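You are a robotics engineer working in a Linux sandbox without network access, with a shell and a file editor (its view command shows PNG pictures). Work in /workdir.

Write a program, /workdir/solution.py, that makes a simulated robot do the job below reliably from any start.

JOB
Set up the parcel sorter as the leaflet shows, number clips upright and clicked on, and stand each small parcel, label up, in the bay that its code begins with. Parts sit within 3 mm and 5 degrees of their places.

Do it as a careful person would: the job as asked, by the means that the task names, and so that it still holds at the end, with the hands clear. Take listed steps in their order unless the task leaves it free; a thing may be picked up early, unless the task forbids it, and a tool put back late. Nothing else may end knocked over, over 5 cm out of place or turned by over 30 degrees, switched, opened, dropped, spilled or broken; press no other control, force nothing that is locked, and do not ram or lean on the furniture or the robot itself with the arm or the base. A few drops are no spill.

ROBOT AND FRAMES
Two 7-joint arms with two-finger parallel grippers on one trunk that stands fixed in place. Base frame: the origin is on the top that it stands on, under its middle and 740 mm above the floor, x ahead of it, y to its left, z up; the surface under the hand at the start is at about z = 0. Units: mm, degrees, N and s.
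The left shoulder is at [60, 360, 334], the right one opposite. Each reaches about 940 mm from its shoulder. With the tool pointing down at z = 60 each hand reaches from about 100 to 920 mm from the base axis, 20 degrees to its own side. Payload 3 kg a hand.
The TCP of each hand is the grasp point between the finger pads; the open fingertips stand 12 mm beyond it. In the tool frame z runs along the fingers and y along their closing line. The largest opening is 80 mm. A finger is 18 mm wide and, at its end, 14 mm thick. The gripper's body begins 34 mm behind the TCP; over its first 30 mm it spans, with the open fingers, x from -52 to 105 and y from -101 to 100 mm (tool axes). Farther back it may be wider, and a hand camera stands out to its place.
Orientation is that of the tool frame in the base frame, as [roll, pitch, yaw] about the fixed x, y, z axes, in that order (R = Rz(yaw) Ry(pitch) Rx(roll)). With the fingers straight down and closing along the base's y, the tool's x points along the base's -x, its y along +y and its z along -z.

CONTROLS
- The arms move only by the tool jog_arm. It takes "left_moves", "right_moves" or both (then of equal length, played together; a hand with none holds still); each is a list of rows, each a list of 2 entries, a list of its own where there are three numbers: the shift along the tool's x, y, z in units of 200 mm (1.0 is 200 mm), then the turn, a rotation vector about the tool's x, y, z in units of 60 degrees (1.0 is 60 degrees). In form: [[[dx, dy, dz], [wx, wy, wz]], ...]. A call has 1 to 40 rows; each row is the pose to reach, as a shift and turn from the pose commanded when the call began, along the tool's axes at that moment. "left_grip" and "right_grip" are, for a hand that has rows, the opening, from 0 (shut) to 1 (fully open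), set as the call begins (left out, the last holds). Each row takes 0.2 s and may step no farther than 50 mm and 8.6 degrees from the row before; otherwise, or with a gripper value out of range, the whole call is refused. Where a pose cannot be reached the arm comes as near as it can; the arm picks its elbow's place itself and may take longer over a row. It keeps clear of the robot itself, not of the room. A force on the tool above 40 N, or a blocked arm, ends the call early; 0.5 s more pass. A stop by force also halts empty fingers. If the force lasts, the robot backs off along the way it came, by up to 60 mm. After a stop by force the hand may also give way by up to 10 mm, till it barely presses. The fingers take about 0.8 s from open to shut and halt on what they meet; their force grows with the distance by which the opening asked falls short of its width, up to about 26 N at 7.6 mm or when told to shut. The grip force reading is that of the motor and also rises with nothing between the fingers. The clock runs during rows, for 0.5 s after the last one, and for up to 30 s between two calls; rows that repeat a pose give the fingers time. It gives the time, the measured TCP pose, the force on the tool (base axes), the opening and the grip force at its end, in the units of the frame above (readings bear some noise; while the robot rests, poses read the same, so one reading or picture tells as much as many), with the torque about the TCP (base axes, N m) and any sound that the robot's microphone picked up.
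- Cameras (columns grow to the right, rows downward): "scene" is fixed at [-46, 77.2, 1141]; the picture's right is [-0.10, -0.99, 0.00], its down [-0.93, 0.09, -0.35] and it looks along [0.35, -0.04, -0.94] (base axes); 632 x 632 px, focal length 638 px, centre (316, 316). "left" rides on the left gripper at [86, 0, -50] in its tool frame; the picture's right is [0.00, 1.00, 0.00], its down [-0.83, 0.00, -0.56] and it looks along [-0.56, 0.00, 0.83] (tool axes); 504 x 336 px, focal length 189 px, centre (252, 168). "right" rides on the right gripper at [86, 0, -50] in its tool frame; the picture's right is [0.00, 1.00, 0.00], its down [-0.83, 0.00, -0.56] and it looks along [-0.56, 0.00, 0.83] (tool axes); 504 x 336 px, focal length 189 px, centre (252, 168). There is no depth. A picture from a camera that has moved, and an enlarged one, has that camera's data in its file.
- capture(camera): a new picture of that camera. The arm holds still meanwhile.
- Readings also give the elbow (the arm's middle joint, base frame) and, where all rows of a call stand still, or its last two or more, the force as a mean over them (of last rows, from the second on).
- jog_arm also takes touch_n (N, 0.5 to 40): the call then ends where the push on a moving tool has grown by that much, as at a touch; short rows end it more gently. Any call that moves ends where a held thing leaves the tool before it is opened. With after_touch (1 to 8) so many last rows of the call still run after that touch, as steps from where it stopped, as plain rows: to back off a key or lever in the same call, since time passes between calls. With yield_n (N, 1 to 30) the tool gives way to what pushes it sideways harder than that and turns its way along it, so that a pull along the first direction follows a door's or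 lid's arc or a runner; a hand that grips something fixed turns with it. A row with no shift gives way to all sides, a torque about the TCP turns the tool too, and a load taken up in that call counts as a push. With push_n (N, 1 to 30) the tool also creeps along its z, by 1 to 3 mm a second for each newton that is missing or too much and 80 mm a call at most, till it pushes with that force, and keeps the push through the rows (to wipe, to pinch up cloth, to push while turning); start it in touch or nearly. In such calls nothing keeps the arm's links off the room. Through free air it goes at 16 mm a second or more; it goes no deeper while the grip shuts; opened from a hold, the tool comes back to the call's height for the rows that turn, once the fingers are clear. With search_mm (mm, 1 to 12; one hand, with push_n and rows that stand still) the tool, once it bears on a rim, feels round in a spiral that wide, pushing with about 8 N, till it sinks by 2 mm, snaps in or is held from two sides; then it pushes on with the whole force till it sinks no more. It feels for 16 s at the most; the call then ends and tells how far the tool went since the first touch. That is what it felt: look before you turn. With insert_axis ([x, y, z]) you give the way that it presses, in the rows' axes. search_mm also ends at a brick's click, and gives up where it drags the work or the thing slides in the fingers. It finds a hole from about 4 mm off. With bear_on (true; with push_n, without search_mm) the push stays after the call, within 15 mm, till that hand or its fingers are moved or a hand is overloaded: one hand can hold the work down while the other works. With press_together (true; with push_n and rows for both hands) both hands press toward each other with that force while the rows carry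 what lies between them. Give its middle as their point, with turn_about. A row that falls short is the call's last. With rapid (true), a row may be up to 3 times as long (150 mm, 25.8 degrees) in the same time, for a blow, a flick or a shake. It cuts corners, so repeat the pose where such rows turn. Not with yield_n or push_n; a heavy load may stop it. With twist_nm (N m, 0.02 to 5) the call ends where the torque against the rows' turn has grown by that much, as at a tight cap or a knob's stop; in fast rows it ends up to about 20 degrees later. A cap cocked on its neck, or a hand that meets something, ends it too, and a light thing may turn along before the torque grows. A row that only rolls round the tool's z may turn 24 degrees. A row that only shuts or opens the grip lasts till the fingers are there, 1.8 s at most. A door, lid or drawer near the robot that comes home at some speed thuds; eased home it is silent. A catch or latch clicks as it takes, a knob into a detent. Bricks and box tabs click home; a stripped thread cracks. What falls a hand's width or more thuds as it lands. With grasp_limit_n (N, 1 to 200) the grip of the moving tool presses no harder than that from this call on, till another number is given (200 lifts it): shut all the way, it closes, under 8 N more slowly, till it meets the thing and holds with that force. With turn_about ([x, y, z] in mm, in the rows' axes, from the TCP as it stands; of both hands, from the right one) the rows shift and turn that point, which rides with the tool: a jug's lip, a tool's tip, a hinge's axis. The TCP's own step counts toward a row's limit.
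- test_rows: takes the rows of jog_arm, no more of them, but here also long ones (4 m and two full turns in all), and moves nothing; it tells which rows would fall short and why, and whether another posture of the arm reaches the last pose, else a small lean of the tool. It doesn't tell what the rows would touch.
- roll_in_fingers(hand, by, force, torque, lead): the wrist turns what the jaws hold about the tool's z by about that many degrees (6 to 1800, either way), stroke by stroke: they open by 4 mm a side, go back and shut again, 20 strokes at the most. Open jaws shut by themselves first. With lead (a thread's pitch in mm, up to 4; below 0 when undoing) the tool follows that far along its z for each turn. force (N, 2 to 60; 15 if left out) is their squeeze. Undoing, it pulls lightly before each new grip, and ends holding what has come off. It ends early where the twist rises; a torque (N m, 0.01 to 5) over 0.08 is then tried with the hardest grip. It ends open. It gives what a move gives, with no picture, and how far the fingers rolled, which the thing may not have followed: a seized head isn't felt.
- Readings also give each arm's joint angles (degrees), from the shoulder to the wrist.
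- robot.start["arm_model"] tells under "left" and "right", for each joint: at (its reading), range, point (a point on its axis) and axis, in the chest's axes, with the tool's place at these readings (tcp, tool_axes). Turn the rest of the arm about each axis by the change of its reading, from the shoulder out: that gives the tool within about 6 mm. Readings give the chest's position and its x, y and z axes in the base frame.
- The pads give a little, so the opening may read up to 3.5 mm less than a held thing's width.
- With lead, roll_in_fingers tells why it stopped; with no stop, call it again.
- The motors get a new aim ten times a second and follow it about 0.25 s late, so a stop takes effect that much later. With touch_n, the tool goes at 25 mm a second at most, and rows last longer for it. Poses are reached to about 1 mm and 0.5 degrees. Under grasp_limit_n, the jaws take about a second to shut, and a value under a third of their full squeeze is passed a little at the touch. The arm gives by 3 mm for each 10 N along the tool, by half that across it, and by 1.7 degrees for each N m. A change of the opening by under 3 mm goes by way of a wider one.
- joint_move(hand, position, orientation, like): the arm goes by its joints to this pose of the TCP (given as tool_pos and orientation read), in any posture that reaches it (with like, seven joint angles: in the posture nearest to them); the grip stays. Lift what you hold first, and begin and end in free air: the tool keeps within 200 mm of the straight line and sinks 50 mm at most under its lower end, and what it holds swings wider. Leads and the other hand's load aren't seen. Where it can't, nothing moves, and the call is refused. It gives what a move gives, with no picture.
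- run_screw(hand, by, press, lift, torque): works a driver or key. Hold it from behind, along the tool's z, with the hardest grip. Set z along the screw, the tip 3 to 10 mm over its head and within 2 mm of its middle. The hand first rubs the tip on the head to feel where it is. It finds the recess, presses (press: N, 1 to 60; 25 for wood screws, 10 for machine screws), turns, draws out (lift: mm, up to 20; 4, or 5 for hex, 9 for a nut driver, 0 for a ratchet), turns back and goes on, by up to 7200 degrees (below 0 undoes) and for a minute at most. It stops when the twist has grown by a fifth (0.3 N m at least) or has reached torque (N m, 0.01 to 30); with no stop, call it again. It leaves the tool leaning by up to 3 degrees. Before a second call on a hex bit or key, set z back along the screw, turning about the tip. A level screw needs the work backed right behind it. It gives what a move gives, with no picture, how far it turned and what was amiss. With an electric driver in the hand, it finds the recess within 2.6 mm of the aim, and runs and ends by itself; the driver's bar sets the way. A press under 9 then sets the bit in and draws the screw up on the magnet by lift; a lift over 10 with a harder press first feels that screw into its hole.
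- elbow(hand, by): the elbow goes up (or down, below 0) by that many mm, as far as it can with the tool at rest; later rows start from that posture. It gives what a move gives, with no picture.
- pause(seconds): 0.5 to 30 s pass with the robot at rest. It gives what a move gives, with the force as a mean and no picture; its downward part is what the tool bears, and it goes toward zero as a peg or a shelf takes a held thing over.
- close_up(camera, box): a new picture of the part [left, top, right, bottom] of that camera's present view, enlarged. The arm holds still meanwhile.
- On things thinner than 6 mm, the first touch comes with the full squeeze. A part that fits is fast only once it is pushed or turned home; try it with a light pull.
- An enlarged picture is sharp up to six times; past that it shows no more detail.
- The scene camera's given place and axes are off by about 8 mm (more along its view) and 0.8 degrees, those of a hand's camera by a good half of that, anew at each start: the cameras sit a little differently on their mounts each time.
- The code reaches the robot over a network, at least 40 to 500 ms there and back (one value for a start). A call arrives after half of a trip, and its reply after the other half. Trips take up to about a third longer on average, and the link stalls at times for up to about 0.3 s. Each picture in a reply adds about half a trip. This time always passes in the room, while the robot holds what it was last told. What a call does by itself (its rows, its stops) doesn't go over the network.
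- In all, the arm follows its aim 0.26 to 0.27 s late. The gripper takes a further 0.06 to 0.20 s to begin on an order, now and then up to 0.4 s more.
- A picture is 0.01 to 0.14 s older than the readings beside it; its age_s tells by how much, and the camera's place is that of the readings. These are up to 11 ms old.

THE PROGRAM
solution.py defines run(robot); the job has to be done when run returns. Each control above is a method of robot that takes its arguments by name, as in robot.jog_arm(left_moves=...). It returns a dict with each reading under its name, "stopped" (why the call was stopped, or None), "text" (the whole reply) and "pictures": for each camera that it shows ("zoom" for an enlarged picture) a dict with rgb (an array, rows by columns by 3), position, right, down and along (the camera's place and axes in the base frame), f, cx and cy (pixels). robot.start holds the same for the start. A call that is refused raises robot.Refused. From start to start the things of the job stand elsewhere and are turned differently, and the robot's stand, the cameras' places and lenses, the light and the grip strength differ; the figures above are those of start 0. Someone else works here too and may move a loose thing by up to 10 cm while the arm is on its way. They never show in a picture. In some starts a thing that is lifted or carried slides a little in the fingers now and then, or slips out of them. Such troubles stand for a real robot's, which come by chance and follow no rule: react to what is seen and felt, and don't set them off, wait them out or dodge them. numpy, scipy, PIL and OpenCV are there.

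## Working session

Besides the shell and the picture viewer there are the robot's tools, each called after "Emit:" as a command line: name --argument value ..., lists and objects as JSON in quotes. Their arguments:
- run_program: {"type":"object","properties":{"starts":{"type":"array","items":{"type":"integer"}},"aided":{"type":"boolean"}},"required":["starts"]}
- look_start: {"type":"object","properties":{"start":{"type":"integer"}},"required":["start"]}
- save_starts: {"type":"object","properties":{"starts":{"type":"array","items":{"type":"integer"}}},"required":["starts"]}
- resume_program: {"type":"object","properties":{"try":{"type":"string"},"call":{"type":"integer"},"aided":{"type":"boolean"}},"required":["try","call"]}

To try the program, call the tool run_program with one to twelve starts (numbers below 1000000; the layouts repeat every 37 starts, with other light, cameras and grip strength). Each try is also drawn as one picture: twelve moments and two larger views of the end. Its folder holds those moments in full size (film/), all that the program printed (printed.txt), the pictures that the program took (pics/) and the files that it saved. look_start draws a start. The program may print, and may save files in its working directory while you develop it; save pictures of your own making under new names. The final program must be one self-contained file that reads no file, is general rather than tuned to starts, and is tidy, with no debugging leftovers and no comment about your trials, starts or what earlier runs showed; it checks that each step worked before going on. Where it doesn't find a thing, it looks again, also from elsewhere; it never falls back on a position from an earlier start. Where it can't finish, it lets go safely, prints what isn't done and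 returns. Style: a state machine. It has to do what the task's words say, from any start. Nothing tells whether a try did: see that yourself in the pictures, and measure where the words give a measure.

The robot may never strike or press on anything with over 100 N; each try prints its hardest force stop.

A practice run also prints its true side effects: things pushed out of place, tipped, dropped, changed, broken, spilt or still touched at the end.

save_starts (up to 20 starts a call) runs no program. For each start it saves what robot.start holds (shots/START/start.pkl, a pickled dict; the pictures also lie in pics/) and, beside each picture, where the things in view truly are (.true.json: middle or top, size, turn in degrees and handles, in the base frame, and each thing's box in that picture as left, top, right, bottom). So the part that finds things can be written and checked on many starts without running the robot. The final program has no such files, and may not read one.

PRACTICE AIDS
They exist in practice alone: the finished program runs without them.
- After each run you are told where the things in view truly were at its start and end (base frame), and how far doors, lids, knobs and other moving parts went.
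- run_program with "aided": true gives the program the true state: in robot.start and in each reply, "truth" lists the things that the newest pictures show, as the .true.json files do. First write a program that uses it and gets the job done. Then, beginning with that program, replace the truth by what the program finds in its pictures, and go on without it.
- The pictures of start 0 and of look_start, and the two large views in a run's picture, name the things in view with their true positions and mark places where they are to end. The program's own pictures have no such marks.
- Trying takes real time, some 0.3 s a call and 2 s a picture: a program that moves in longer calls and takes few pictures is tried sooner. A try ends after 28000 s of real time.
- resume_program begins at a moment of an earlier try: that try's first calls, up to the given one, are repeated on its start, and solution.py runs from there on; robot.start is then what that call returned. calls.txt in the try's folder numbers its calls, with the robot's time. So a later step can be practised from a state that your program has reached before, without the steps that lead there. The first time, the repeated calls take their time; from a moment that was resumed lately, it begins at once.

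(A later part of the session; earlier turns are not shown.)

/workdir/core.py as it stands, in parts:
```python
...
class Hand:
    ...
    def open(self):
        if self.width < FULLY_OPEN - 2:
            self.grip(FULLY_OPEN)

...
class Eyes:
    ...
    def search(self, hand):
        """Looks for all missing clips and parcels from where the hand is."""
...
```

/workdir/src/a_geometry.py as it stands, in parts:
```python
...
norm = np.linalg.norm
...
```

```bash
cd /workdir && ls runs | tr '\n' ' ' | cut -c1-600; sed -n '757,785p;868,925p' runs/031_start149/trace.txt | cut -c1-190
```

```text
003_start14 004_start14 005_start4 006_start4 007_start4 008_start4 008_start41 009_start53 010_start42 011_start74 011_start95 012_start111 012_start112 012_start113 012_start114 012_start115 012_start116 012_start117 012_start118 012_start119 012_start120 012_start121 012_start122 013_start123 013_start124 014_start123 015_start123 015_start124 016_start125 016_start126 016_start127 016_start128 016_start129 016_start130 016_start131 016_start132 016_start133 016_start134 016_start135 016_start136 017_start134 018_start134 019_start137 019_start138 019_start139 019_start140 020_start134 021_
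  #579 t858 jog_a r [275.8 209.6 155.7] w 53.8 F [-0.3  0.2 -1.7] M [0 1 1]    
  #580 t862 jog_a r [276.  209.9  69.2] w 53.8 F [-0.4 -0.2 -1. ] M [ 2 -4  0] {'touch_n': 3}   
  #581 t863 jog_a r [276.  209.8  66.6] w 53.8 F [ 0.3 -0.7 -1.8] M [1 2 0]    
  #582 t864 jog_a r [275.9 209.8  64.2] w 53.8 F [-0.2  0.1 -0.8] M [ 3  1 -3]    
  #583 t866 jog_a r [275.9 210.1  64.1] w 53.8 F [ 1.5 -1.1  3.1] M [1 6 4]    
  #584 t867 jog_a r [275.9 210.1  64.1] w 53.8 F [ 1.1 -1.8  4.3] M [3 5 3]    
  #585 t869 jog_a r [275.7 210.   64.3] w 59.2 F [0.2 0.6 0.6] M [-3  0  4] {'right_grip': 0.7375}   
  #586 t870 jog_a r [275.7 210.1  66.3] w 59.2 F [0.4 0.3 0.8] M [-3 -1  0]    
  #587 t872 jog_a r [275.3 209.9 153.8] w 59.2 F [-0.4  0.3  0.5] M [-1  1 -2]    
  #588 t873 jog_a r [275.4 209.7 153.9] w 80.0 F [-0.1 -0.3  0.7] M [-2  2  1] {'right_grip': 1.0}   
put  P[275.8 210.   39.8][  0.   0. -90.] True -> None cpu0.2
  #589 pic82 close_up
confirm right parcel 4 -> True cpu0.1
    truth small parcel [276.0, 209.0, 40.0] -90.0 0 err [ 0.6  0.3 -0.2] off place [1.  0.2 0.2]
plan parcel 5 -> T(parcel 5 right grasp P[ 0.  0. 29.][180. -25.   0.] cost 10.2 pick 3.8 open 69 put 0.1 open 59 goal P[ 500. -260.   29.][  0.   0. 180.]) cpu6.2
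  #590 t882 joint r [126.9  38.6 156.2] w 80.0 F [ 0.8 -0.6 -0.7] M [-2 -1 -3]    [ 30   1  43 146  28  50  39]
  #591 pic83 close_up
confirm right parcel 5 -> True cpu0.1
    truth small parcel [127.0, 39.0, 29.0] -167.0 0 err [ 0.7 -0.6  0. ] off place [  66.  -148.8   -5.8]
  #592 t883 jog_a r [127.   38.6 156. ] w 68.9 F [-1.3 -0.4  0.6] M [ 2  0 -1] {'right_grip': 0.8625}   
  #593 t888 jog_a r [127.9  38.9  61.4] w 68.9 F [ 0.4 -0.1 -0.1] M [-1  2  1] {'touch_n': 5}   
  #594 t889 jog_a r [127.9  38.6  57.8] w 68.9 F [ 0.2  0.6 -0.2] M [ 3  1 -1] {'touch_n': 5}   
  #595 t891 jog_a r [128.   38.6  57.9] w 50.5 F [-0.4 -0.1  0.3] M [ 0 -1  1] {'right_grip': 0.0}   
  #596 pic84 close_up
held_pose right P[-11.9   0.   26.3][180. -25.   0.] -> P[-11.   0.  26.][179.1 -24.5  -0.4] cpu0.1
    truth small parcel [127.0, 38.0, 29.0] -167.0 0 err [-0.   0.4  0.7] TRUE slide [ 0.7 -0.4  0.3] seen [ 0.7 -0.5 -0.4 -0.9  0.5 -0.8]
  #597 t893 jog_a r [127.2  38.7 155.8] w 50.5 F [-0.3 -0.2 -0.6] M [-1  2  0]    
take T(parcel 5 right grasp P[ 0.  0. 29.][180. -25.   0.] cost 10.2 pick 3.8 open 69 put 0.1 open 59 goal P[ 500. -260.   29.][  0.   0. 180.]) -> None cpu0.2
  #598 t896 joint r [ 499.9 -259.5  156.1] w 50.5 F [-1.2  0.  -0.2] M [-2  1  0]    [  3  13   8 128   3  64   9]
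confirm left parcel 6 -> True cpu0.0
    truth small parcel [276.0, 0.0, 44.0] -90.0 0 err [ 0.1  1.5 -0.2] off place [0.  0.2 0.2]
  #656 t998 joint l [340.7 113.9 373.4] w 79.7 F [0.9 0.1 0.6] M [-4  2  0]    [ 37 -21  -2 133  11  86  33]
  #657 pic95 close_up
confirm left clip 1 -> True cpu0.1
    truth number clip [388.0, 238.0, 52.0] -90.0 0 err [-0.2  0.6  0. ] off place [ 0.  -0.5 -0. ]
  #658 pic96 close_up
confirm left clip 2 -> True cpu0.0
    truth number clip [388.0, 133.0, 52.0] -90.0 0 err [-0.1  0.4  0. ] off place [ 0.  -0.5 -0. ]
  #659 pic97 close_up
confirm left clip 3 -> True cpu0.1
    truth number clip [388.0, 28.0, 52.0] -90.0 0 err [0.1 0.4 0. ] off place [ 0.  -0.5  0. ]
  #660 pic98 close_up
confirm left clip 4 -> True cpu0.0
    truth number clip [234.0, 238.0, 52.0] -90.0 0 err [-0.3  0.4 -0. ] off place [ 0.  -0.1 -0. ]
  #661 pic99 close_up
confirm left clip 5 -> True cpu0.1
    truth number clip [234.0, 133.0, 52.0] -90.0 0 err [-0.2  0.3  0. ] off place [ 0.  -0.1 -0. ]
  #662 pic100 close_up
confirm left clip 6 -> True cpu0.1
    truth small parcel [276.0, 0.0, 44.0] -90.0 0 err [-42.   28.2   8. ] off place [28.  41.9 -8. ]
  #663 pic101 close_up
confirm left parcel 1 -> True cpu0.1
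    truth small parcel [351.0, 210.0, 37.0] -90.0 0 err [ 0.4  0.7 -0.2] off place [0.  4.2 0.2]
  #664 pic102 close_up
confirm left parcel 2 -> True cpu0.1
    truth small parcel [351.0, 106.0, 42.0] -90.0 0 err [ 0.2  0.3 -0.2] off place [-1.   4.2  0.2]
  #665 pic103 close_up
confirm left parcel 3 -> True cpu0.1
    truth small parcel [346.0, 1.0, 34.0] -90.0 0 err [-0.1 -0.1 -0.7] off place [-1.  -0.8  0.7]
  #666 pic104 close_up
confirm left parcel 4 -> True cpu0.1
    truth small parcel [276.0, 209.0, 40.0] -90.0 0 err [-0.1  0.7 -0.2] off place [1.  0.2 0.2]
  #667 pic105 close_up
confirm left parcel 5 -> True cpu0.0
    truth small parcel [275.0, 105.0, 35.0] -90.0 0 err [ 0.5 -0.1 -0.2] off place [ 0.  -0.8  0.2]
  #668 pic106 close_up
confirm left parcel 6 -> True cpu0.0
    truth small parcel [276.0, 0.0, 44.0] -90.0 0 err [ 0.   0.9 -0.2] off place [0.  0.2 0.2]
measure  -> None cpu0.8
plan parcel 1 -> T(parcel 1 right grasp P[ 0.   0.  33.5][180.   0.   0.] cost 6.9 pick 3.7 open 65 put 3.1 open 56 goal P[346.8 210.   36.8][  0.   0. -90.]) cpu0.9
  #669 t1004 joint l [400.1 414.7 435.8] w 79.7 F [0.5 0.2 0. ] M [ 0 -1  1]    [-11 -33  -2 134   6  88  16]
  #670 t1006 joint l [213.3 625.3 491.4] w 79.7 F [-0.8 -0.5 -0.4] M [2 2 0]    [-60 -45   0 135   0  90   0]
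  #671 t1009 joint r [ 569.2 -344.3  384.3] w 80.0 F [ 0.5  0.2 -1. ] M [3 1 2]    [  2  -8  -1 120   1  68 -15]
  #672 t1011 joint r [351.8 211.1 162.1] w 80.0 F [ 0.7  0.6 -1.3] M [-1  1  2]    [ 64  28  -2 106   1  46 -28]
  #673 pic107 close_up
confirm right parcel 1 -> True cpu0.1
    truth small parcel [351.0, 210.0, 37.0] -90.0 0 err [ 1.1 -0.1 -0.2] off place [0.  4.2 0.2]
  #674 t1013 jog_a r [352.4 209.9 162.7] w 64.8 F [ 0.4 -0.2 -0.8] M [2 4 0] {'right_grip': 0.8125}   
  #675 t1017 jog_a r [352.5 210.2  73.1] w 64.8 F [-1.  -0.5  0.1] M [-3  0  0] {'touch_n': 5}   
  #676 t1018 jog_a r [352.8 210.   69.9] w 64.8 F [-0.4 -0.2 -0.8] M [ 2  2 -2] {'touch_n': 5}   
  #677 t1020 jog_a r [352.9 210.1  70.3] w 52.5 F [ 0.  -0.2  0. ] M [-2  2  0] {'right_grip': 0.0}   
  #678 pic108 close_up
held_pose right P[ 0.2  0.  33.5][180.   -0.1   0. ] -> P[ 0.  -0.2 33. ][179.9   0.5   0.1] cpu0.1
    truth small parcel [353.0, 210.0, 37.0] -90.0 0 err [ 0.1 -0.   0.3] TRUE slide [-0.1 -0.1 -0.2] seen [-0.5 -0.3 -0.5 -0.1  0.6  0.1]
  #679 t1022 jog_a r [353.2 209.5 162.3] w 52.5 F [-0.8  0.9 -0.4] M [-1  1 -1]    
take T(parcel 1 right grasp P[ 0.   0.  33.5][180.   0.   0.] cost 6.9 pick 3.7 open 65 put 3.1 open 56 goal P[346.8 210.   36.8][  0.   0. -90.]) -> None cpu0.2
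  #680 t1023 joint r [347.5 210.1 162.4] w 52.5 F [-1.2 -0.4 -0.3] M [ 3 -1  2]    [ 58  27   6 107  -4  46 -25]
```

```bash
cd /workdir && ls runs | grep -E "^0(2|3)" | tr '\n' ' '; echo; for d in runs/016* runs/019* runs/02*; do [ -f $d/trace.txt ] && echo $d $(grep -c "^plan parcel 1" $d/trace.txt) $(grep -m1 "^plan parcel 4" $d/trace.txt | cut -c18-140); done
```

```text
020_start134 021_start111 021_start113 021_start127 022_start111 023_start129 024_start129 024_start141 024_start142 024_start146 025_start141 026_start129 027_start142 028_start114 028_start116 028_start127 028_start132 029_start132 030_start114 030_start116 030_start120 031_start148 031_start149 031_start150 031_start151 031_start152 031_start154 031_start155 031_start156 031_start158 031_start160 
runs/016_start125 0
runs/016_start126 0
runs/016_start127 0
runs/016_start128 0
runs/016_start129 0
runs/016_start130 0
runs/016_start131 0
runs/016_start132 0
runs/016_start133 0
runs/016_start134 0
runs/016_start135 0
runs/016_start136 0
runs/019_start137 2 T(parcel 4 left grasp P[ 6. 0. 34.][180. -35. 180.] cost 6.9 pick 4.7 open 72 put 2.2 open 57 goal P[224.2 159.1 39.8][ -
runs/019_start138 5 T(parcel 4 right grasp P[-30. 0. 36.5][180. 0. 0.] cost 7.6 pick 5.2 open 72 put 2.4 open 62 goal P[274.6 58.6 3
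runs/019_start139 2 T(parcel 4 right grasp P[ 0. 0. 30.][180. -15. 0.] cost 3.8 pick 1.8 open 72 put 2.0 open 57 goal P[274.1 -41. 39.8][
runs/019_start140 1 T(parcel 4 right grasp P[ 0. 0. 24.][180. 0. 0.] cost 2.6 pick 0.4 open 72 put 2.2 open 62 goal P[274.3 158.8 39.8][
runs/020_start134 0
runs/021_start111 3 T(parcel 4 left grasp P[ 6. 0. 30.][180. -25. 180.] cost 7.5 pick 3.5 open 72 put 4.0 open 57 goal P[275.5 160.5 39.8][ -
runs/021_start113 2 T(parcel 4 left grasp P[ 6. 0. 24.][180. 0. 180.] cost 4.0 pick 0.7 open 72 put 3.4 open 57 goal P[275.2 59.7 39.8][
runs/021_start127 3 T(parcel 4 right grasp P[ 0. 0. 24.][180. 0. 0.] cost 3.1 pick 0.4 open 72 put 2.6 open 62 goal P[275.6 110.3 39.8][
runs/024_start129 2 T(parcel 4 right grasp P[ 6. 0. 36.5][180. -35. 180.] cost 14.4 pick 9.5 open 72 put 0.0 open 62 goal P[520. 100. 34.][
runs/024_start141 10 T(parcel 4 right grasp P[ 0. 0. 24.][180. 0. 180.] cost 1.4 pick 0.5 open 72 put 1.0 open 62 goal P[225.7 160.3 39.8][
runs/024_start142 1 T(parcel 4 right grasp P[ 0. 0. 24.][180. 0. 0.] cost 2.7 pick 0.1 open 72 put 2.6 open 59 goal P[275.4 60. 39.8][
runs/024_start146 1 T(parcel 4 right grasp P[ 0. 0. 24.][180. 0. 0.] cost 8.6 pick 0.1 open 72 put 0.0 open 62 goal P[520. -20. 34.][ 0.
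```

```bash
cd /workdir && cat > t.py <<'E'
import re,glob,numpy as np
S={1:(89,53,62),2:(83,49,72),3:(91,48,55),4:(85,54,68),5:(81,51,58),6:(88,50,76)}
num=lambda s:[float(x) for x in re.findall(r'-?\d+\.?\d*',s)]
rows=[]
for f in sorted(glob.glob('runs/031*/trace.txt')+glob.glob('runs/02[14]*/trace.txt')):
    L=open(f).read().split('\n'); last={}; pend={}; cur=None
    for i,l in enumerate(L):
        m=re.match(r'plan .* -> T\(parcel (\d) (\w+) grasp P\[(.*?)\]\[(.*?)\].*goal P\[(.*?)\]',l)
        if m: cur=(int(m[1]),num(m[3]),num(m[4]),num(m[5]))
        elif l.startswith('plan'): cur=None
        if l.startswith('put ') and 'True' in l and cur:
            g=[x for x in L[i-6:i] if '_grip' in x][0]
            p=num(re.search(r'\[(.*?)\]',g)[1]); w=float(re.search(r'w (\S+)',g)[1])
            n=cur[0]; o=n+3 if n<4 else n-3
            if o in last: pend.setdefault(o,(n,p,w,cur[2][1],last[o],cur[1][0]))
            last.pop(n,None); pend.pop(n,None); last[n]='new'
        m=re.match(r'confirm \w+ parcel (\d)',l)
        if m and 'truth small parcel' in L[i+1]:
            n=int(m[1]); t=num(re.search(r'\[(.*?)\]',L[i+1])[1])
            if n in pend:
                k,p,w,pitch,before,off=pend.pop(n)
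                face=abs(t[0]-p[0])-S[n][1]/2
                rows.append((round(5.8+S[n][2]-p[2],1),f[5:17],k,n,w,pitch,'moved',abs(t[0]-before[0]),'room %.1f'%(face-w/2)))
            if n in last: last[n]=t
for r in sorted(rows): print(*r)
E
python t.py
```

```text
-24.2 021_start127 6 3 57.9 -45.0 moved 0.0 room 18.4
-22.2 024_start146 6 3 57.7 -15.0 moved 0.0 room 18.1
-21.7 031_start148 6 3 57.7 -15.0 moved 0.0 room 17.8
-21.4 031_start160 6 3 57.7 -25.0 moved 0.0 room 18.3
-20.4 031_start151 6 3 57.5 -15.0 moved 0.0 room 18.1
-20.4 031_start152 6 3 57.6 -15.0 moved 0.0 room 19.2
-20.2 031_start156 6 3 57.9 -35.0 moved 0.0 room 17.2
-19.9 031_start149 6 3 57.8 0.0 moved 0.0 room 16.6
-16.9 031_start148 6 3 57.6 0.0 moved 0.0 room 16.6
-13.4 024_start146 2 5 56.7 -35.0 moved 0.0 room 20.0
-12.1 024_start129 6 3 54.8 -15.0 moved 0.0 room 19.7
-11.7 021_start111 6 3 55.1 -35.0 moved 0.0 room 19.6
-11.7 031_start154 6 3 54.7 15.0 moved 0.0 room 20.1
-11.6 024_start141 6 3 54.8 0.0 moved 0.0 room 20.0
-11.2 031_start158 6 3 57.9 0.0 moved 0.0 room 19.2
-11.0 031_start150 6 3 54.8 0.0 moved 0.0 room 20.2
-10.8 031_start155 6 3 55.0 0.0 moved 0.0 room 19.7
-10.0 024_start142 6 3 54.7 -15.0 moved 0.0 room 19.5
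-4.9 031_start152 2 5 56.7 0.0 moved 0.0 room 18.5
-4.7 024_start142 2 5 56.9 0.0 moved 0.0 room 19.7
-4.6 031_start150 2 5 57.0 0.0 moved 0.0 room 19.3
-4.3 031_start150 2 5 57.0 0.0 moved 0.0 room 20.0
-4.0 031_start151 2 5 56.8 0.0 moved 0.0 room 19.1
-4.0 031_start156 2 5 56.8 0.0 moved 0.0 room 19.6
-3.9 031_start149 2 5 56.5 0.0 moved 0.0 room 19.6
-3.9 031_start160 2 5 57.1 0.0 moved 0.0 room 17.9
-3.7 031_start154 2 5 53.7 0.0 moved 0.0 room 19.5
-3.7 031_start158 2 5 56.8 0.0 moved 0.0 room 18.2
-3.6 024_start129 2 5 56.7 0.0 moved 0.0 room 19.3
-3.6 031_start155 2 5 57.0 0.0 moved 0.0 room 21.2
-3.2 021_start127 2 5 57.0 0.0 moved 0.0 room 19.8
-3.1 024_start141 2 5 53.8 0.0 moved 0.0 room 20.5
-3.0 031_start148 4 1 58.0 0.0 moved 4.0 room 19.3
-2.8 031_start148 2 5 57.1 0.0 moved 0.0 room 18.4
-2.8 031_start152 4 1 57.8 0.0 moved 4.0 room 19.9
-2.4 031_start156 4 1 57.7 0.0 moved 3.0 room 19.6
-2.3 031_start155 4 1 58.0 0.0 moved 0.0 room 16.4
-2.2 031_start148 4 1 61.7 -25.0 moved 4.0 room 17.5
-2.1 031_start154 4 1 57.8 0.0 moved 0.0 room 16.0
-2.0 021_start111 4 1 57.9 0.0 moved 4.0 room 20.2
-2.0 031_start156 4 1 58.5 -35.0 moved 3.0 room 19.1
-1.9 021_start127 4 1 58.0 0.0 moved 4.0 room 19.5
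-1.8 024_start146 4 1 57.7 -15.0 moved 2.0 room 16.3
-1.6 031_start149 4 1 57.9 0.0 moved 4.0 room 20.2
-1.6 031_start160 4 1 57.7 0.0 moved 4.0 room 19.8
-1.2 021_start111 4 1 57.7 -25.0 moved 5.0 room 20.0
3.2 031_start154 4 1 58.0 0.0 moved 4.0 room 18.7
3.3 021_start127 4 1 61.6 0.0 moved 2.0 room 17.5
3.4 024_start129 4 1 59.0 0.0 moved 0.0 room 15.3
3.4 031_start150 4 1 58.0 0.0 moved 4.0 room 19.7
3.4 031_start151 4 1 58.5 0.0 moved 3.0 room 18.6
3.4 031_start156 1 4 56.7 0.0 moved 3.0 room 19.6
3.4 031_start160 4 1 58.9 0.0 moved 3.0 room 18.2
3.5 031_start149 4 1 59.2 0.0 moved 4.0 room 19.2
3.5 031_start158 4 1 57.9 0.0 moved 0.0 room 15.2
3.6 031_start151 1 4 56.3 0.0 moved 0.0 room 15.4
3.6 031_start152 1 4 56.4 0.0 moved 5.0 room 19.8
3.6 031_start152 4 1 59.1 0.0 moved 4.0 room 19.1
3.7 024_start142 4 1 58.6 0.0 moved 0.0 room 15.2
3.7 031_start155 4 1 58.9 0.0 moved 4.0 room 19.4
3.8 021_start113 1 4 56.3 0.0 moved 0.0 room 15.9
3.8 031_start160 1 4 58.0 0.0 moved 4.0 room 19.1
4.0 021_start127 1 4 56.8 0.0 moved 3.0 room 19.1
4.3 031_start150 1 4 57.6 0.0 moved 0.0 room 15.5
4.3 031_start155 1 4 56.5 0.0 moved 5.0 room 20.6
4.7 031_start154 1 4 56.7 0.0 moved 5.0 room 20.3
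5.0 021_start111 1 4 56.3 0.0 moved 4.0 room 19.5
5.0 021_start113 4 1 57.9 0.0 moved 3.0 room 18.2
5.2 031_start148 1 4 56.4 0.0 moved 4.0 room 18.9
5.3 031_start149 1 4 56.3 0.0 moved 4.0 room 20.4
7.8 021_start111 5 2 55.9 0.0 moved 1.0 room 20.9
10.3 031_start160 5 2 55.5 -15.0 moved 3.0 room 23.9
10.8 024_start142 5 2 56.2 15.0 moved 4.0 room 23.9
11.1 031_start158 5 2 54.4 0.0 moved 2.0 room 23.7
12.8 024_start141 5 2 56.2 0.0 moved 4.0 room 24.3
13.2 021_start127 5 2 55.6 0.0 moved 3.0 room 24.4
13.2 031_start149 5 2 59.5 0.0 moved 3.0 room 21.4
13.2 031_start150 5 2 54.5 0.0 moved 3.0 room 24.2
13.5 031_start155 5 2 58.6 0.0 moved 4.0 room 23.3
14.0 031_start152 5 2 55.6 0.0 moved 4.0 room 22.9
14.1 024_start146 5 2 56.4 0.0 moved 3.0 room 24.4
14.5 031_start151 5 2 56.2 0.0 moved 4.0 room 24.4
14.8 021_start113 5 2 56.4 0.0 moved 1.0 room 21.2
14.8 031_start154 5 2 55.6 0.0 moved 2.0 room 22.8
14.8 031_start156 5 2 58.5 0.0 moved 2.0 room 22.4
15.1 024_start129 5 2 55.5 0.0 moved 4.0 room 24.6
15.5 031_start148 5 2 58.6 0.0 moved 5.0 room 24.5
16.0 031_start150 5 2 58.6 0.0 moved 4.0 room 24.9
```

```bash
cd /workdir && grep -nE "^ *58[2-6]\b" runs/031_start149/calls.txt | cut -c1-260; cat > solution.py <<'E'
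import numpy as np
def run(robot):
    Z=[[0,0,0],[0,0,0]]
    def look(tag):
        r=robot.capture(camera='scene')
        print(tag,[t['centre'] for t in r['truth'] if t['name']=='small parcel' and 250<t['centre'][0]<370 and 190<t['centre'][1]<230])
    def grip(w,n=3,**k):
        r=robot.jog_arm(right_moves=[Z]*n,right_grip=w/80,**k); print('  grip',w,k,'->',r['right_width'],r['right_grip_force'],'t',r['t'],r['right_ft_force'],r['text'][:0]); return r
    look('start')
    grip(50); look('relaxed'); grip(57); look('B 50->57')
    grip(0,grasp_limit_n=3); grip(57); look('C limit 3'); 
    grip(0,grasp_limit_n=200); grip(55); look('55')
    grip(0); grip(57); look('57')
    grip(0); grip(59); look('59')
E
```

```text
582:582 940.4 s jog_arm
583:583 942.3 s jog_arm
584:584 943.2 s jog_arm
585:585 945.4 s jog_arm
586:586 946.7 s jog_arm
```

Emit:
resume_program --try "031_start149" --call 584 --aided true

```text
start 149: the program ran to its end; ended at 952 s after 17 calls; force stops 0; side effects: none; picture: runs/032_start149/film.png
truly, at the start (base frame, mm): short divider middle [296.0, 452.0, 22.0], turned 0.0 degrees; short divider middle [296.0, 414.0, 22.0], turned 0.0 degrees; short divider middle [296.0, 376.0, 22.0], turned 0.0 degrees; short divider middle [296.0, 338.0, 22.0], turned 0.0 degrees; long divider middle [466.0, 105.0, 22.0], turned -90.0 degrees; small parcel middle [315.0, -340.0, 31.0], turned 101.0 degrees; small parcel middle [457.0, -315.0, 36.0], turned 5.0 degrees; small parcel middle [350.0, -194.0, 28.0], turned 42.0 degrees; small parcel middle [523.0, -223.0, 34.0], turned 105.0 degrees; small parcel middle [127.0, 39.0, 29.0], turned -167.0 degrees; small parcel middle [247.0, -187.0, 38.0], turned 70.0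 degrees; number clip middle [468.0, 551.0, 10.0], turned -64.0 degrees; number clip middle [403.0, 341.0, 10.0], turned -17.0 degrees; number clip middle [523.0, 391.0, 10.0], turned 175.0 degrees; number clip middle [463.0, 330.0, 10.0], turned -153.0 degrees; number clip middle [425.0, 196.0, 10.0], turned 107.0 degrees
truly, at the end (base frame, mm): short divider middle [311.0, -52.0, 24.0], turned 0.0 degrees; short divider middle [311.0, 53.0, 24.0], turned 0.0 degrees; short divider middle [311.0, 158.0, 24.0], turned 0.0 degrees; short divider middle [312.0, 263.0, 24.0], turned 0.0 degrees; long divider middle [312.0, 106.0, 24.0], turned -90.0 degrees; small parcel middle [351.0, 210.0, 37.0], turned -90.0 degrees; small parcel middle [351.0, 106.0, 42.0], turned -90.0 degrees; small parcel middle [347.0, 0.0, 34.0], turned -90.0 degrees; small parcel middle [276.0, 209.0, 40.0], turned -90.0 degrees; small parcel middle [275.0, 104.0, 35.0], turned -90.0 degrees; small parcel middle [247.0, -187.0, 38.0], turned 70.0 degrees; number clip middle [388.0, 238.0, 52.0], turned -90.0 degrees; number clip middle [388.0, 133.0, 52.0], turned -90.0 degrees; number clip middle [388.0, 28.0, 52.0], turned -90.0 degrees; number clip middle [234.0, 238.0, 52.0], turned -90.0 degrees; number clip middle [234.0, 133.0, 52.0], turned -90.0 degrees
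start [[351.0, 210.0, 37.0], [276.0, 209.0, 40.0]]
  grip 50 {} -> 50.9 3.2 t 936.8 [-0.1, 1.4, 0.1] 
relaxed [[351.0, 210.0, 37.0], [276.0, 209.0, 40.0]]
  grip 57 {} -> 57.0 0.0 t 938.6 [0.0, -0.5, -0.3] 
B 50->57 [[351.0, 210.0, 37.0], [276.0, 209.0, 40.0]]
  grip 0 {'grasp_limit_n': 3} -> 50.9 3.3 t 940.4 [-0.1, 0.1, -0.1] 
  grip 57 {} -> 57.0 0.0 t 941.9 [-0.7, -0.2, 0.0] 
C limit 3 [[351.0, 210.0, 37.0], [276.0, 209.0, 40.0]]
  grip 0 {'grasp_limit_n': 200} -> 50.4 31.5 t 943.5 [0.3, -0.1, 0.4] 
  grip 55 {} -> 55.5 0.1 t 944.9 [0.1, 0.4, -0.1] 
55 [[351.0, 210.0, 37.0], [276.0, 209.0, 40.0]]
  grip 0 {} -> 50.6 32.4 t 946.6 [0.5, -1.4, -0.3] 
  grip 57 {} -> 57.5 0.0 t 948.2 [0.3, -0.1, -0.2] 
57 [[351.0, 210.0, 37.0], [276.0, 209.0, 40.0]]
  grip 0 {} -> 50.4 31.9 t 950.1 [-0.6, 0.2, -0.1] 
  grip 59 {} -> 59.5 0.0 t 951.5 [0.0, -0.1, -0.5] 
59 [[351.0, 210.0, 37.0], [276.0, 209.0, 40.0]]
```

```bash
cd /workdir && grep -E " 86[3-9]\.[0-9] s| 87[0-2]\.[0-9] s" runs/031_start149/calls.txt; sed -i 's/grip(50); look/grip(53); look/; s/grip(57); look(.B/grip(58); look("B"); look(\x27B/' solution.py; cat solution.py
```

```text
537 863.2 s jog_arm
538 864.5 s jog_arm
539 865.8 s jog_arm
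540 866.6 s jog_arm
541 868.7 s jog_arm
542 869.5 s jog_arm
543 871.7 s jog_arm
import numpy as np
def run(robot):
    Z=[[0,0,0],[0,0,0]]
    def look(tag):
        r=robot.capture(camera='scene')
        print(tag,[t['centre'] for t in r['truth'] if t['name']=='small parcel' and 250<t['centre'][0]<370 and 190<t['centre'][1]<230])
    def grip(w,n=3,**k):
        r=robot.jog_arm(right_moves=[Z]*n,right_grip=w/80,**k); print('  grip',w,k,'->',r['right_width'],r['right_grip_force'],'t',r['t'],r['right_ft_force'],r['text'][:0]); return r
    look('start')
    grip(53); look('relaxed'); grip(58); look("B"); look('B 50->57')
    grip(0,grasp_limit_n=3); grip(57); look('C limit 3'); 
    grip(0,grasp_limit_n=200); grip(55); look('55')
    grip(0); grip(57); look('57')
    grip(0); grip(59); look('59')
```

```bash
cd /workdir && cat > solution.py <<'E'
import numpy as np
def run(robot):
    Z=[[0,0,0],[0,0,0]]
    def look(tag):
        r=robot.capture(camera='scene')
        print(tag,[t['centre'] for t in r['truth'] if t['name']=='small parcel' and 250<t['centre'][0]<370 and 190<t['centre'][1]<230])
    def grip(w,n=3,**k):
        r=robot.jog_arm(right_moves=[Z]*n,right_grip=w/80,**k); print('  grip',w,k,'->',r['right_width'],r['right_grip_force'],'t',r['t'],r['right_ft_force'],r['text'][:0]); return r
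    look('start')
    grip(52); look('relaxed'); grip(57); look('B')
    grip(0); grip(53); look('relaxed'); grip(58); look('B')
    grip(0); grip(50); look('relaxed'); grip(58); look('B')
    grip(0,grasp_limit_n=3); grip(57); look('C limit 3'); 
    grip(0,grasp_limit_n=200); grip(55); look('55')
    grip(0); grip(57); look('57')
    grip(0); grip(59); look('59')
E
```

```text
(no output)
```

Emit:
resume_program --try "031_start149" --call 540 --aided true

```text
start 149: the program ran to its end; ended at 885 s after 27 calls; force stops 0; side effects: none; picture: runs/033_start149/film.png
truly, at the start (base frame, mm): short divider middle [296.0, 452.0, 22.0], turned 0.0 degrees; short divider middle [296.0, 414.0, 22.0], turned 0.0 degrees; short divider middle [296.0, 376.0, 22.0], turned 0.0 degrees; short divider middle [296.0, 338.0, 22.0], turned 0.0 degrees; long divider middle [466.0, 105.0, 22.0], turned -90.0 degrees; small parcel middle [315.0, -340.0, 31.0], turned 101.0 degrees; small parcel middle [457.0, -315.0, 36.0], turned 5.0 degrees; small parcel middle [350.0, -194.0, 28.0], turned 42.0 degrees; small parcel middle [523.0, -223.0, 34.0], turned 105.0 degrees; small parcel middle [127.0, 39.0, 29.0], turned -167.0 degrees; small parcel middle [247.0, -187.0, 38.0], turned 70.0 degrees; number clip middle [468.0, 551.0, 10.0], turned -64.0 degrees; number clip middle [403.0, 341.0, 10.0], turned -17.0 degrees; number clip middle [523.0, 391.0, 10.0], turned 175.0 degrees; number clip middle [463.0, 330.0, 10.0], turned -153.0 degrees; number clip middle [425.0, 196.0, 10.0], turned 107.0 degrees
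truly, at the end (base frame, mm): short divider middle [311.0, -52.0, 24.0], turned 0.0 degrees; short divider middle [311.0, 53.0, 24.0], turned 0.0 degrees; short divider middle [311.0, 158.0, 24.0], turned 0.0 degrees; short divider middle [312.0, 263.0, 24.0], turned 0.0 degrees; long divider middle [312.0, 106.0, 24.0], turned -90.0 degrees; small parcel middle [351.0, 211.0, 37.0], turned -90.0 degrees; small parcel middle [348.0, 106.0, 42.0], turned -90.0 degrees; small parcel middle [276.0, 209.0, 40.0], turned -90.0 degrees; small parcel middle [127.0, 39.0, 29.0], turned -167.0 degrees; number clip middle [388.0, 238.0, 52.0], turned -90.0 degrees; number clip middle [388.0, 133.0, 52.0], turned -90.0 degrees; number clip middle [388.0, 28.0, 52.0], turned -90.0 degrees; number clip middle [234.0, 238.0, 52.0], turned -90.0 degrees; number clip middle [234.0, 133.0, 52.0], turned -90.0 degrees; number clip middle [234.0, 28.0, 52.0], turned -90.0 degrees; steel roller middle [257.0, 570.0, 24.0], turned 0.0 degrees
start [[276.0, 209.0, 40.0]]
  grip 52 {} -> 54.0 6.5 t 861.0 [0.3, 1.8, -0.3] 
relaxed [[276.0, 209.0, 40.0]]
  grip 57 {} -> 57.1 0.0 t 862.4 [0.0, -0.5, -0.3] 
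B [[276.0, 209.0, 40.0]]
  grip 0 {} -> 53.9 32.1 t 864.1 [0.1, 0.1, 0.0] 
  grip 53 {} -> 54.1 3.7 t 865.3 [-0.7, -0.2, 0.1] 
relaxed [[276.0, 209.0, 40.0]]
  grip 58 {} -> 58.0 0.1 t 866.8 [0.3, -0.1, 0.3] 
B [[276.0, 209.0, 40.0]]
  grip 0 {} -> 54.0 32.3 t 868.5 [0.2, 0.5, -0.1] 
  grip 50 {} -> 54.0 16.5 t 869.7 [0.5, -1.3, -0.2] 
relaxed [[276.0, 209.0, 40.0]]
  grip 58 {} -> 58.0 0.1 t 871.3 [0.8, 0.3, -0.1] 
B [[276.0, 209.0, 40.0]]
  grip 0 {'grasp_limit_n': 3} -> 53.9 3.2 t 873.9 [-0.4, -0.4, 0.3] 
  grip 57 {} -> 56.1 0.0 t 875.8 [0.2, 0.0, -0.1] 
C limit 3 [[276.0, 209.0, 40.0]]
  grip 0 {'grasp_limit_n': 200} -> 54.1 32.4 t 877.4 [-0.2, 0.1, -0.2] 
  grip 55 {} -> 54.9 0.1 t 879.2 [0.4, -0.4, 0.2] 
55 [[276.0, 209.0, 40.0]]
  grip 0 {} -> 53.9 32.2 t 880.8 [0.7, -0.2, 0.2] 
  grip 57 {} -> 57.0 0.1 t 882.1 [-0.2, 0.2, -0.1] 
57 [[276.0, 209.0, 40.0]]
  grip 0 {} -> 53.6 31.8 t 883.7 [0.6, -0.2, -1.3] 
  grip 59 {} -> 58.8 0.1 t 885.1 [0.0, 0.1, -0.3] 
59 [[276.0, 209.0, 40.0]]
```

```bash
cd /workdir && sed -i "s/camera='scene'/camera='right'/; s/,r\['text'\]\[:0\]//" solution.py
```

```text
(no output)
```

Emit:
resume_program --try "031_start149" --call 540 --aided true

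```text
start 149: the program ran to its end; ended at 885 s after 27 calls; force stops 0; side effects: none; picture: runs/034_start149/film.png
truly, at the start (base frame, mm): short divider middle [296.0, 452.0, 22.0], turned 0.0 degrees; short divider middle [296.0, 414.0, 22.0], turned 0.0 degrees; short divider middle [296.0, 376.0, 22.0], turned 0.0 degrees; short divider middle [296.0, 338.0, 22.0], turned 0.0 degrees; long divider middle [466.0, 105.0, 22.0], turned -90.0 degrees; small parcel middle [315.0, -340.0, 31.0], turned 101.0 degrees; small parcel middle [457.0, -315.0, 36.0], turned 5.0 degrees; small parcel middle [350.0, -194.0, 28.0], turned 42.0 degrees; small parcel middle [523.0, -223.0, 34.0], turned 105.0 degrees; small parcel middle [127.0, 39.0, 29.0], turned -167.0 degrees; small parcel middle [247.0, -187.0, 38.0], turned 70.0 degrees; number clip middle [468.0, 551.0, 10.0], turned -64.0 degrees; number clip middle [403.0, 341.0, 10.0], turned -17.0 degrees; number clip middle [523.0, 391.0, 10.0], turned 175.0 degrees; number clip middle [463.0, 330.0, 10.0], turned -153.0 degrees; number clip middle [425.0, 196.0, 10.0], turned 107.0 degrees
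truly, at the end (base frame, mm): short divider middle [311.0, 158.0, 24.0], turned 0.0 degrees; long divider middle [312.0, 106.0, 24.0], turned -90.0 degrees; small parcel middle [351.0, 211.0, 37.0], turned -90.0 degrees; small parcel middle [348.0, 106.0, 42.0], turned -90.0 degrees; small parcel middle [276.0, 209.0, 40.0], turned -90.0 degrees; small parcel middle [127.0, 39.0, 29.0], turned -167.0 degrees; number clip middle [388.0, 238.0, 52.0], turned -90.0 degrees; number clip middle [388.0, 133.0, 52.0], turned -90.0 degrees; number clip middle [234.0, 238.0, 52.0], turned -90.0 degrees; number clip middle [234.0, 133.0, 52.0], turned -90.0 degrees; steel roller middle [257.0, 570.0, 24.0], turned 0.0 degrees; brake roller middle [313.0, 570.0, 24.0], turned 0.0 degrees; sorter leaflet middle [630.0, 82.0, 133.0], turned -93.0 degrees; steel roller middle [371.0, 570.0, 24.0], turned 0.0 degrees
start [[347.0, 210.0, 37.0], [276.0, 209.0, 40.0]]
  grip 52 {} -> 54.0 6.5 t 861.0 [0.3, 1.8, -0.4]
relaxed [[347.0, 210.0, 37.0], [276.0, 209.0, 40.0]]
  grip 57 {} -> 57.1 0.0 t 862.4 [0.0, -0.5, -0.3]
B [[347.0, 210.0, 37.0], [276.0, 209.0, 40.0]]
  grip 0 {} -> 53.9 32.1 t 864.0 [0.1, 0.1, 0.0]
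  grip 53 {} -> 54.1 3.7 t 865.3 [-0.7, -0.1, 0.1]
relaxed [[347.0, 210.0, 37.0], [276.0, 209.0, 40.0]]
  grip 58 {} -> 58.0 0.1 t 866.8 [0.3, -0.1, 0.3]
B [[351.0, 211.0, 37.0], [276.0, 209.0, 40.0]]
  grip 0 {} -> 54.0 32.3 t 868.4 [0.1, 0.5, 0.1]
  grip 50 {} -> 54.0 16.5 t 869.7 [0.6, -1.3, -0.2]
relaxed [[351.0, 211.0, 37.0], [276.0, 209.0, 40.0]]
  grip 58 {} -> 58.0 0.1 t 871.3 [0.8, 0.3, -0.1]
B [[351.0, 211.0, 37.0], [276.0, 209.0, 40.0]]
  grip 0 {'grasp_limit_n': 3} -> 53.9 3.2 t 873.8 [-0.3, -0.5, 0.3]
  grip 57 {} -> 56.1 0.0 t 875.6 [0.2, 0.0, -0.1]
C limit 3 [[351.0, 211.0, 37.0], [276.0, 209.0, 40.0]]
  grip 0 {'grasp_limit_n': 200} -> 54.1 32.4 t 877.3 [-0.2, 0.0, -0.2]
  grip 55 {} -> 55.5 0.1 t 879.0 [0.4, -0.4, 0.2]
55 [[351.0, 211.0, 37.0], [276.0, 209.0, 40.0]]
  grip 0 {} -> 53.9 32.2 t 880.6 [0.7, -0.1, 0.2]
  grip 57 {} -> 57.0 0.1 t 881.9 [-0.2, 0.2, -0.1]
57 [[351.0, 211.0, 37.0], [276.0, 209.0, 40.0]]
  grip 0 {} -> 53.6 31.8 t 883.5 [0.4, -0.2, -1.2]
  grip 59 {} -> 58.8 0.1 t 885.0 [0.0, 0.1, -0.3]
59 [[351.0, 211.0, 37.0], [276.0, 209.0, 40.0]]
```

```bash
cd /workdir && cat > solution.py <<'E'
import numpy as np
from scipy.spatial.transform import Rotation as Ro
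def run(robot):
    Z=[[0,0,0],[0,0,0]]; S=dict(r=robot.start); aim=np.array(robot.start['right_tool_pos'],float)
    R=Ro.from_euler('xyz',robot.start['right_orientation'],degrees=True).as_matrix()
    def where():
        r=robot.capture(camera='right'); S['t']=r['t']
        return {int(t['centre'][0]>310):t['centre'][0] for t in r['truth'] if t['name']=='small parcel' and 250<t['centre'][0]<370 and 190<t['centre'][1]<230}
    def go(x,z,step=15,**k):
        d=np.array([x,aim[1],z])-aim; n=int(np.ceil(max(np.linalg.norm(d)/step,1))); aim[:]+=d
        r=robot.jog_arm(right_moves=[[list(R.T@d*(i+1)/n/200),[0,0,0]] for i in range(n)],**k); return r
    def grip(w,n=3,**k):
        r=robot.jog_arm(right_moves=[Z]*n,right_grip=w/80,**k); return r
    def s1(w): return grip(w+4)
    def s2(w): grip(w-2); return grip(w+3.5)
    def s3(w): grip(0,grasp_limit_n=3); return grip(w+4)
    def s4(w): return go(aim[0],aim[2]+1,right_grip=(w+4)/80)
    def s5(w): return grip(w+5.5)
    def s6(w): return grip(w+4,grasp_limit_n=6)
    grip(57); go(aim[0],100); out={}; side=1
    for k in range(48):
        f=(s1,s2,s3,s4,s5,s6)[(k//2)%6]; P=where(); home=(275.8,346.8)[side]
        go(P[side],100,right_grip=(59.,58.)[side]/80,grasp_limit_n=200); go(P[side],72); w=grip(0)['right_width']; go(P[side],73); go(home,73,3); go(home,72)
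        a=where(); t=S['t']; r=f(w); b=where(); go(home,100)
        out.setdefault(f.__name__,[]).append('[room %.1f moved %d dw %.1f dt %.1f]'%(abs(a[1]-a[0])-53.5,abs(b[1-side]-a[1-side]),r['right_width']-w,r['t']-t))
        side=1-side
    for k,v in out.items(): print(k,*v)
E
```

```text
(no output)
```

Emit:
resume_program --try "031_start149" --call 540 --aided true

```text
start 149: the program crashed; ended at 862 s after 3 calls; force stops 0; side effects: none; picture: runs/035_start149/film.png
truly, at the start (base frame, mm): short divider middle [296.0, 452.0, 22.0], turned 0.0 degrees; short divider middle [296.0, 414.0, 22.0], turned 0.0 degrees; short divider middle [296.0, 376.0, 22.0], turned 0.0 degrees; short divider middle [296.0, 338.0, 22.0], turned 0.0 degrees; long divider middle [466.0, 105.0, 22.0], turned -90.0 degrees; small parcel middle [315.0, -340.0, 31.0], turned 101.0 degrees; small parcel middle [457.0, -315.0, 36.0], turned 5.0 degrees; small parcel middle [350.0, -194.0, 28.0], turned 42.0 degrees; small parcel middle [523.0, -223.0, 34.0], turned 105.0 degrees; small parcel middle [127.0, 39.0, 29.0], turned -167.0 degrees; small parcel middle [247.0, -187.0, 38.0], turned 70.0 degrees; number clip middle [468.0, 551.0, 10.0], turned -64.0 degrees; number clip middle [403.0, 341.0, 10.0], turned -17.0 degrees; number clip middle [523.0, 391.0, 10.0], turned 175.0 degrees; number clip middle [463.0, 330.0, 10.0], turned -153.0 degrees; number clip middle [425.0, 196.0, 10.0], turned 107.0 degrees
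truly, at the end (base frame, mm): short divider middle [311.0, 158.0, 24.0], turned 0.0 degrees; short divider middle [312.0, 263.0, 24.0], turned 0.0 degrees; long divider middle [312.0, 106.0, 24.0], turned -90.0 degrees; small parcel middle [351.0, 210.0, 37.0], turned -90.0 degrees; small parcel middle [348.0, 106.0, 42.0], turned -90.0 degrees; small parcel middle [276.0, 209.0, 40.0], turned -90.0 degrees; small parcel middle [127.0, 39.0, 29.0], turned -167.0 degrees; number clip middle [388.0, 238.0, 52.0], turned -90.0 degrees; number clip middle [388.0, 133.0, 52.0], turned -90.0 degrees; number clip middle [234.0, 238.0, 52.0], turned -90.0 degrees; number clip middle [234.0, 133.0, 52.0], turned -90.0 degrees; sorter leaflet middle [630.0, 82.0, 133.0], turned -93.0 degrees; steel roller middle [257.0, 570.0, 24.0], turned 0.0 degrees; brake roller middle [313.0, 570.0, 24.0], turned 0.0 degrees; steel roller middle [371.0, 570.0, 24.0], turned 0.0 degrees
Traceback (most recent call last):
  File "solution.py", line 22, in run
    f=(s1,s2,s3,s4,s5,s6)[(k//2)%6]; P=where(); home=(275.8,346.8)[side]
                                       ~~~~~^^
  File "solution.py", line 7, in where
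    r=robot.capture(camera='right'); S['t']=r['t']
                                            ~^^^^^
KeyError: 't'
```

```bash
cd /workdir && sed -i "s/; S\['t'\]=r\['t'\]//; s/go(home,73,3); go(home,72)/go(home,73,3); t=go(home,72)['t']/; s/a=where(); t=S\['t'\];/a=where();/" solution.py
```

```text
(no output)
```

Emit:
resume_program --try "031_start149" --call 540 --aided true

```text
start 149: the program ran to its end; ended at 1385 s after 546 calls; force stops 1, the hardest at 40 N; side effects: none; picture: runs/036_start149/film.png
truly, at the start (base frame, mm): short divider middle [296.0, 452.0, 22.0], turned 0.0 degrees; short divider middle [296.0, 414.0, 22.0], turned 0.0 degrees; short divider middle [296.0, 376.0, 22.0], turned 0.0 degrees; short divider middle [296.0, 338.0, 22.0], turned 0.0 degrees; long divider middle [466.0, 105.0, 22.0], turned -90.0 degrees; small parcel middle [315.0, -340.0, 31.0], turned 101.0 degrees; small parcel middle [457.0, -315.0, 36.0], turned 5.0 degrees; small parcel middle [350.0, -194.0, 28.0], turned 42.0 degrees; small parcel middle [523.0, -223.0, 34.0], turned 105.0 degrees; small parcel middle [127.0, 39.0, 29.0], turned -167.0 degrees; small parcel middle [247.0, -187.0, 38.0], turned 70.0 degrees; number clip middle [468.0, 551.0, 10.0], turned -64.0 degrees; number clip middle [403.0, 341.0, 10.0], turned -17.0 degrees; number clip middle [523.0, 391.0, 10.0], turned 175.0 degrees; number clip middle [463.0, 330.0, 10.0], turned -153.0 degrees; number clip middle [425.0, 196.0, 10.0], turned 107.0 degrees
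truly, at the end (base frame, mm): short divider middle [312.0, 158.0, 24.0], turned 0.0 degrees; long divider middle [311.0, 106.0, 24.0], turned -90.0 degrees; small parcel middle [341.0, 214.0, 37.0], turned -90.0 degrees; small parcel middle [348.0, 106.0, 42.0], turned -90.0 degrees; small parcel middle [276.0, 214.0, 40.0], turned -90.0 degrees; small parcel middle [127.0, 39.0, 29.0], turned -167.0 degrees; number clip middle [388.0, 238.0, 52.0], turned -90.0 degrees; number clip middle [388.0, 133.0, 52.0], turned -90.0 degrees; number clip middle [234.0, 238.0, 52.0], turned -90.0 degrees; number clip middle [234.0, 133.0, 52.0], turned -90.0 degrees; sorter leaflet middle [630.0, 82.0, 133.0], turned -93.0 degrees; steel roller middle [257.0, 570.0, 24.0], turned 0.0 degrees; brake roller middle [313.0, 570.0, 24.0], turned 0.0 degrees; steel roller middle [371.0, 570.0, 24.0], turned 0.0 degrees
s1 [room 17.5 moved 0 dw 4.3 dt 1.5] [room 17.5 moved 4 dw 3.8 dt 1.8] [room 17.5 moved 4 dw 4.1 dt 1.4] [room 17.5 moved 4 dw 4.0 dt 1.4] [room 16.5 moved 0 dw 3.9 dt 1.6] [room 17.5 moved 5 dw 3.9 dt 2.3] [room 17.5 moved 0 dw 3.8 dt 1.7] [room 16.5 moved 1 dw 4.2 dt 1.5]
s2 [room 17.5 moved 0 dw 3.2 dt 2.7] [room 17.5 moved 5 dw 3.1 dt 2.7] [room 16.5 moved 0 dw 3.4 dt 2.7] [room 17.5 moved 4 dw 3.2 dt 2.6] [room 18.5 moved 3 dw 3.5 dt 2.7] [room 18.5 moved 3 dw 3.2 dt 3.1] [room 17.5 moved 2 dw 3.3 dt 2.7] [room 17.5 moved 4 dw 3.2 dt 2.6]
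s3 [room 16.5 moved 5 dw 3.5 dt 2.7] [room 17.5 moved 4 dw 8.3 dt 3.1] [room 17.5 moved 0 dw 4.4 dt 2.6] [room 17.5 moved 5 dw 3.8 dt 3.1] [room 18.5 moved 0 dw 3.3 dt 2.7] [room 17.5 moved 0 dw 4.3 dt 2.6] [room 16.5 moved 5 dw 5.1 dt 3.3] [room 17.5 moved 4 dw 4.2 dt 3.2]
s4 [room 18.5 moved 0 dw 3.8 dt 1.6] [room 16.5 moved 5 dw 4.0 dt 1.6] [room 17.5 moved 4 dw 4.1 dt 1.6] [room 17.5 moved 5 dw 4.5 dt 1.5] [room 17.5 moved 5 dw 3.8 dt 1.6] [room 16.5 moved 0 dw 4.2 dt 1.5] [room 17.5 moved 4 dw 3.7 dt 1.6] [room 17.5 moved 0 dw 3.5 dt 1.6]
s5 [room 17.5 moved 4 dw 5.8 dt 1.9] [room 17.5 moved 4 dw 6.0 dt 1.8] [room 17.5 moved 4 dw 6.0 dt 1.9] [room 17.5 moved 4 dw 5.1 dt 1.8] [room 17.5 moved 4 dw 6.1 dt 1.8] [room 17.5 moved 4 dw 6.1 dt 1.6] [room 14.5 moved 0 dw 5.1 dt 1.5] [room 8.5 moved 0 dw 5.3 dt 1.6]
s6 [room 17.5 moved 0 dw 4.5 dt 1.4] [room 17.5 moved 4 dw 5.7 dt 1.9] [room 17.5 moved 4 dw 3.6 dt 1.8] [room 17.5 moved 4 dw 6.0 dt 2.5] [room 16.5 moved 4 dw 8.5 dt 2.1] [room 17.5 moved 0 dw 3.8 dt 1.4] [room 17.5 moved 0 dw 3.4 dt 2.7] [room 11.5 moved 0 dw 3.4 dt 2.6]
```

```bash
cd /workdir && python - <<'E'
s=open('solution.py').read()
a=s.index('    def s1'); 
s=s[:a]+'''    grip(57); go(aim[0],100); out={}; side=1
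    D=(0,0.4,0.9,2,7,9)
    for k in range(48):
        d=D[(k//2)%6]; P=where(); home=(275.8,346.8)[side]
        go(P[side],100,right_grip=(59.,58.)[side]/80); go(P[side],72); w=grip(0)['right_width']; w2=go(P[side],73)['right_width']; w3=go(home,73,3)['right_width']; r=go(home,72); t=r['t']; w=np.mean([w,w2,w3,r['right_width']])
        a=where(); r=grip(w+d,1); b=where(); 
        if r['right_grip_force']>.5: grip(w+4)
        go(home,100)
        out.setdefault(d,[]).append('[%.1f m%d dw%.1f f%.1f t%.1f]'%(abs(a[1]-a[0])-53.5,abs(b[1-side]-a[1-side]),r['right_width']-w,r['right_grip_force'],r['t']-t))
        side=1-side
    for k,v in out.items(): print(k,*v)
    print(r['text'])
'''
open('solution.py','w').write(s)
E
```

```text
(no output)
```

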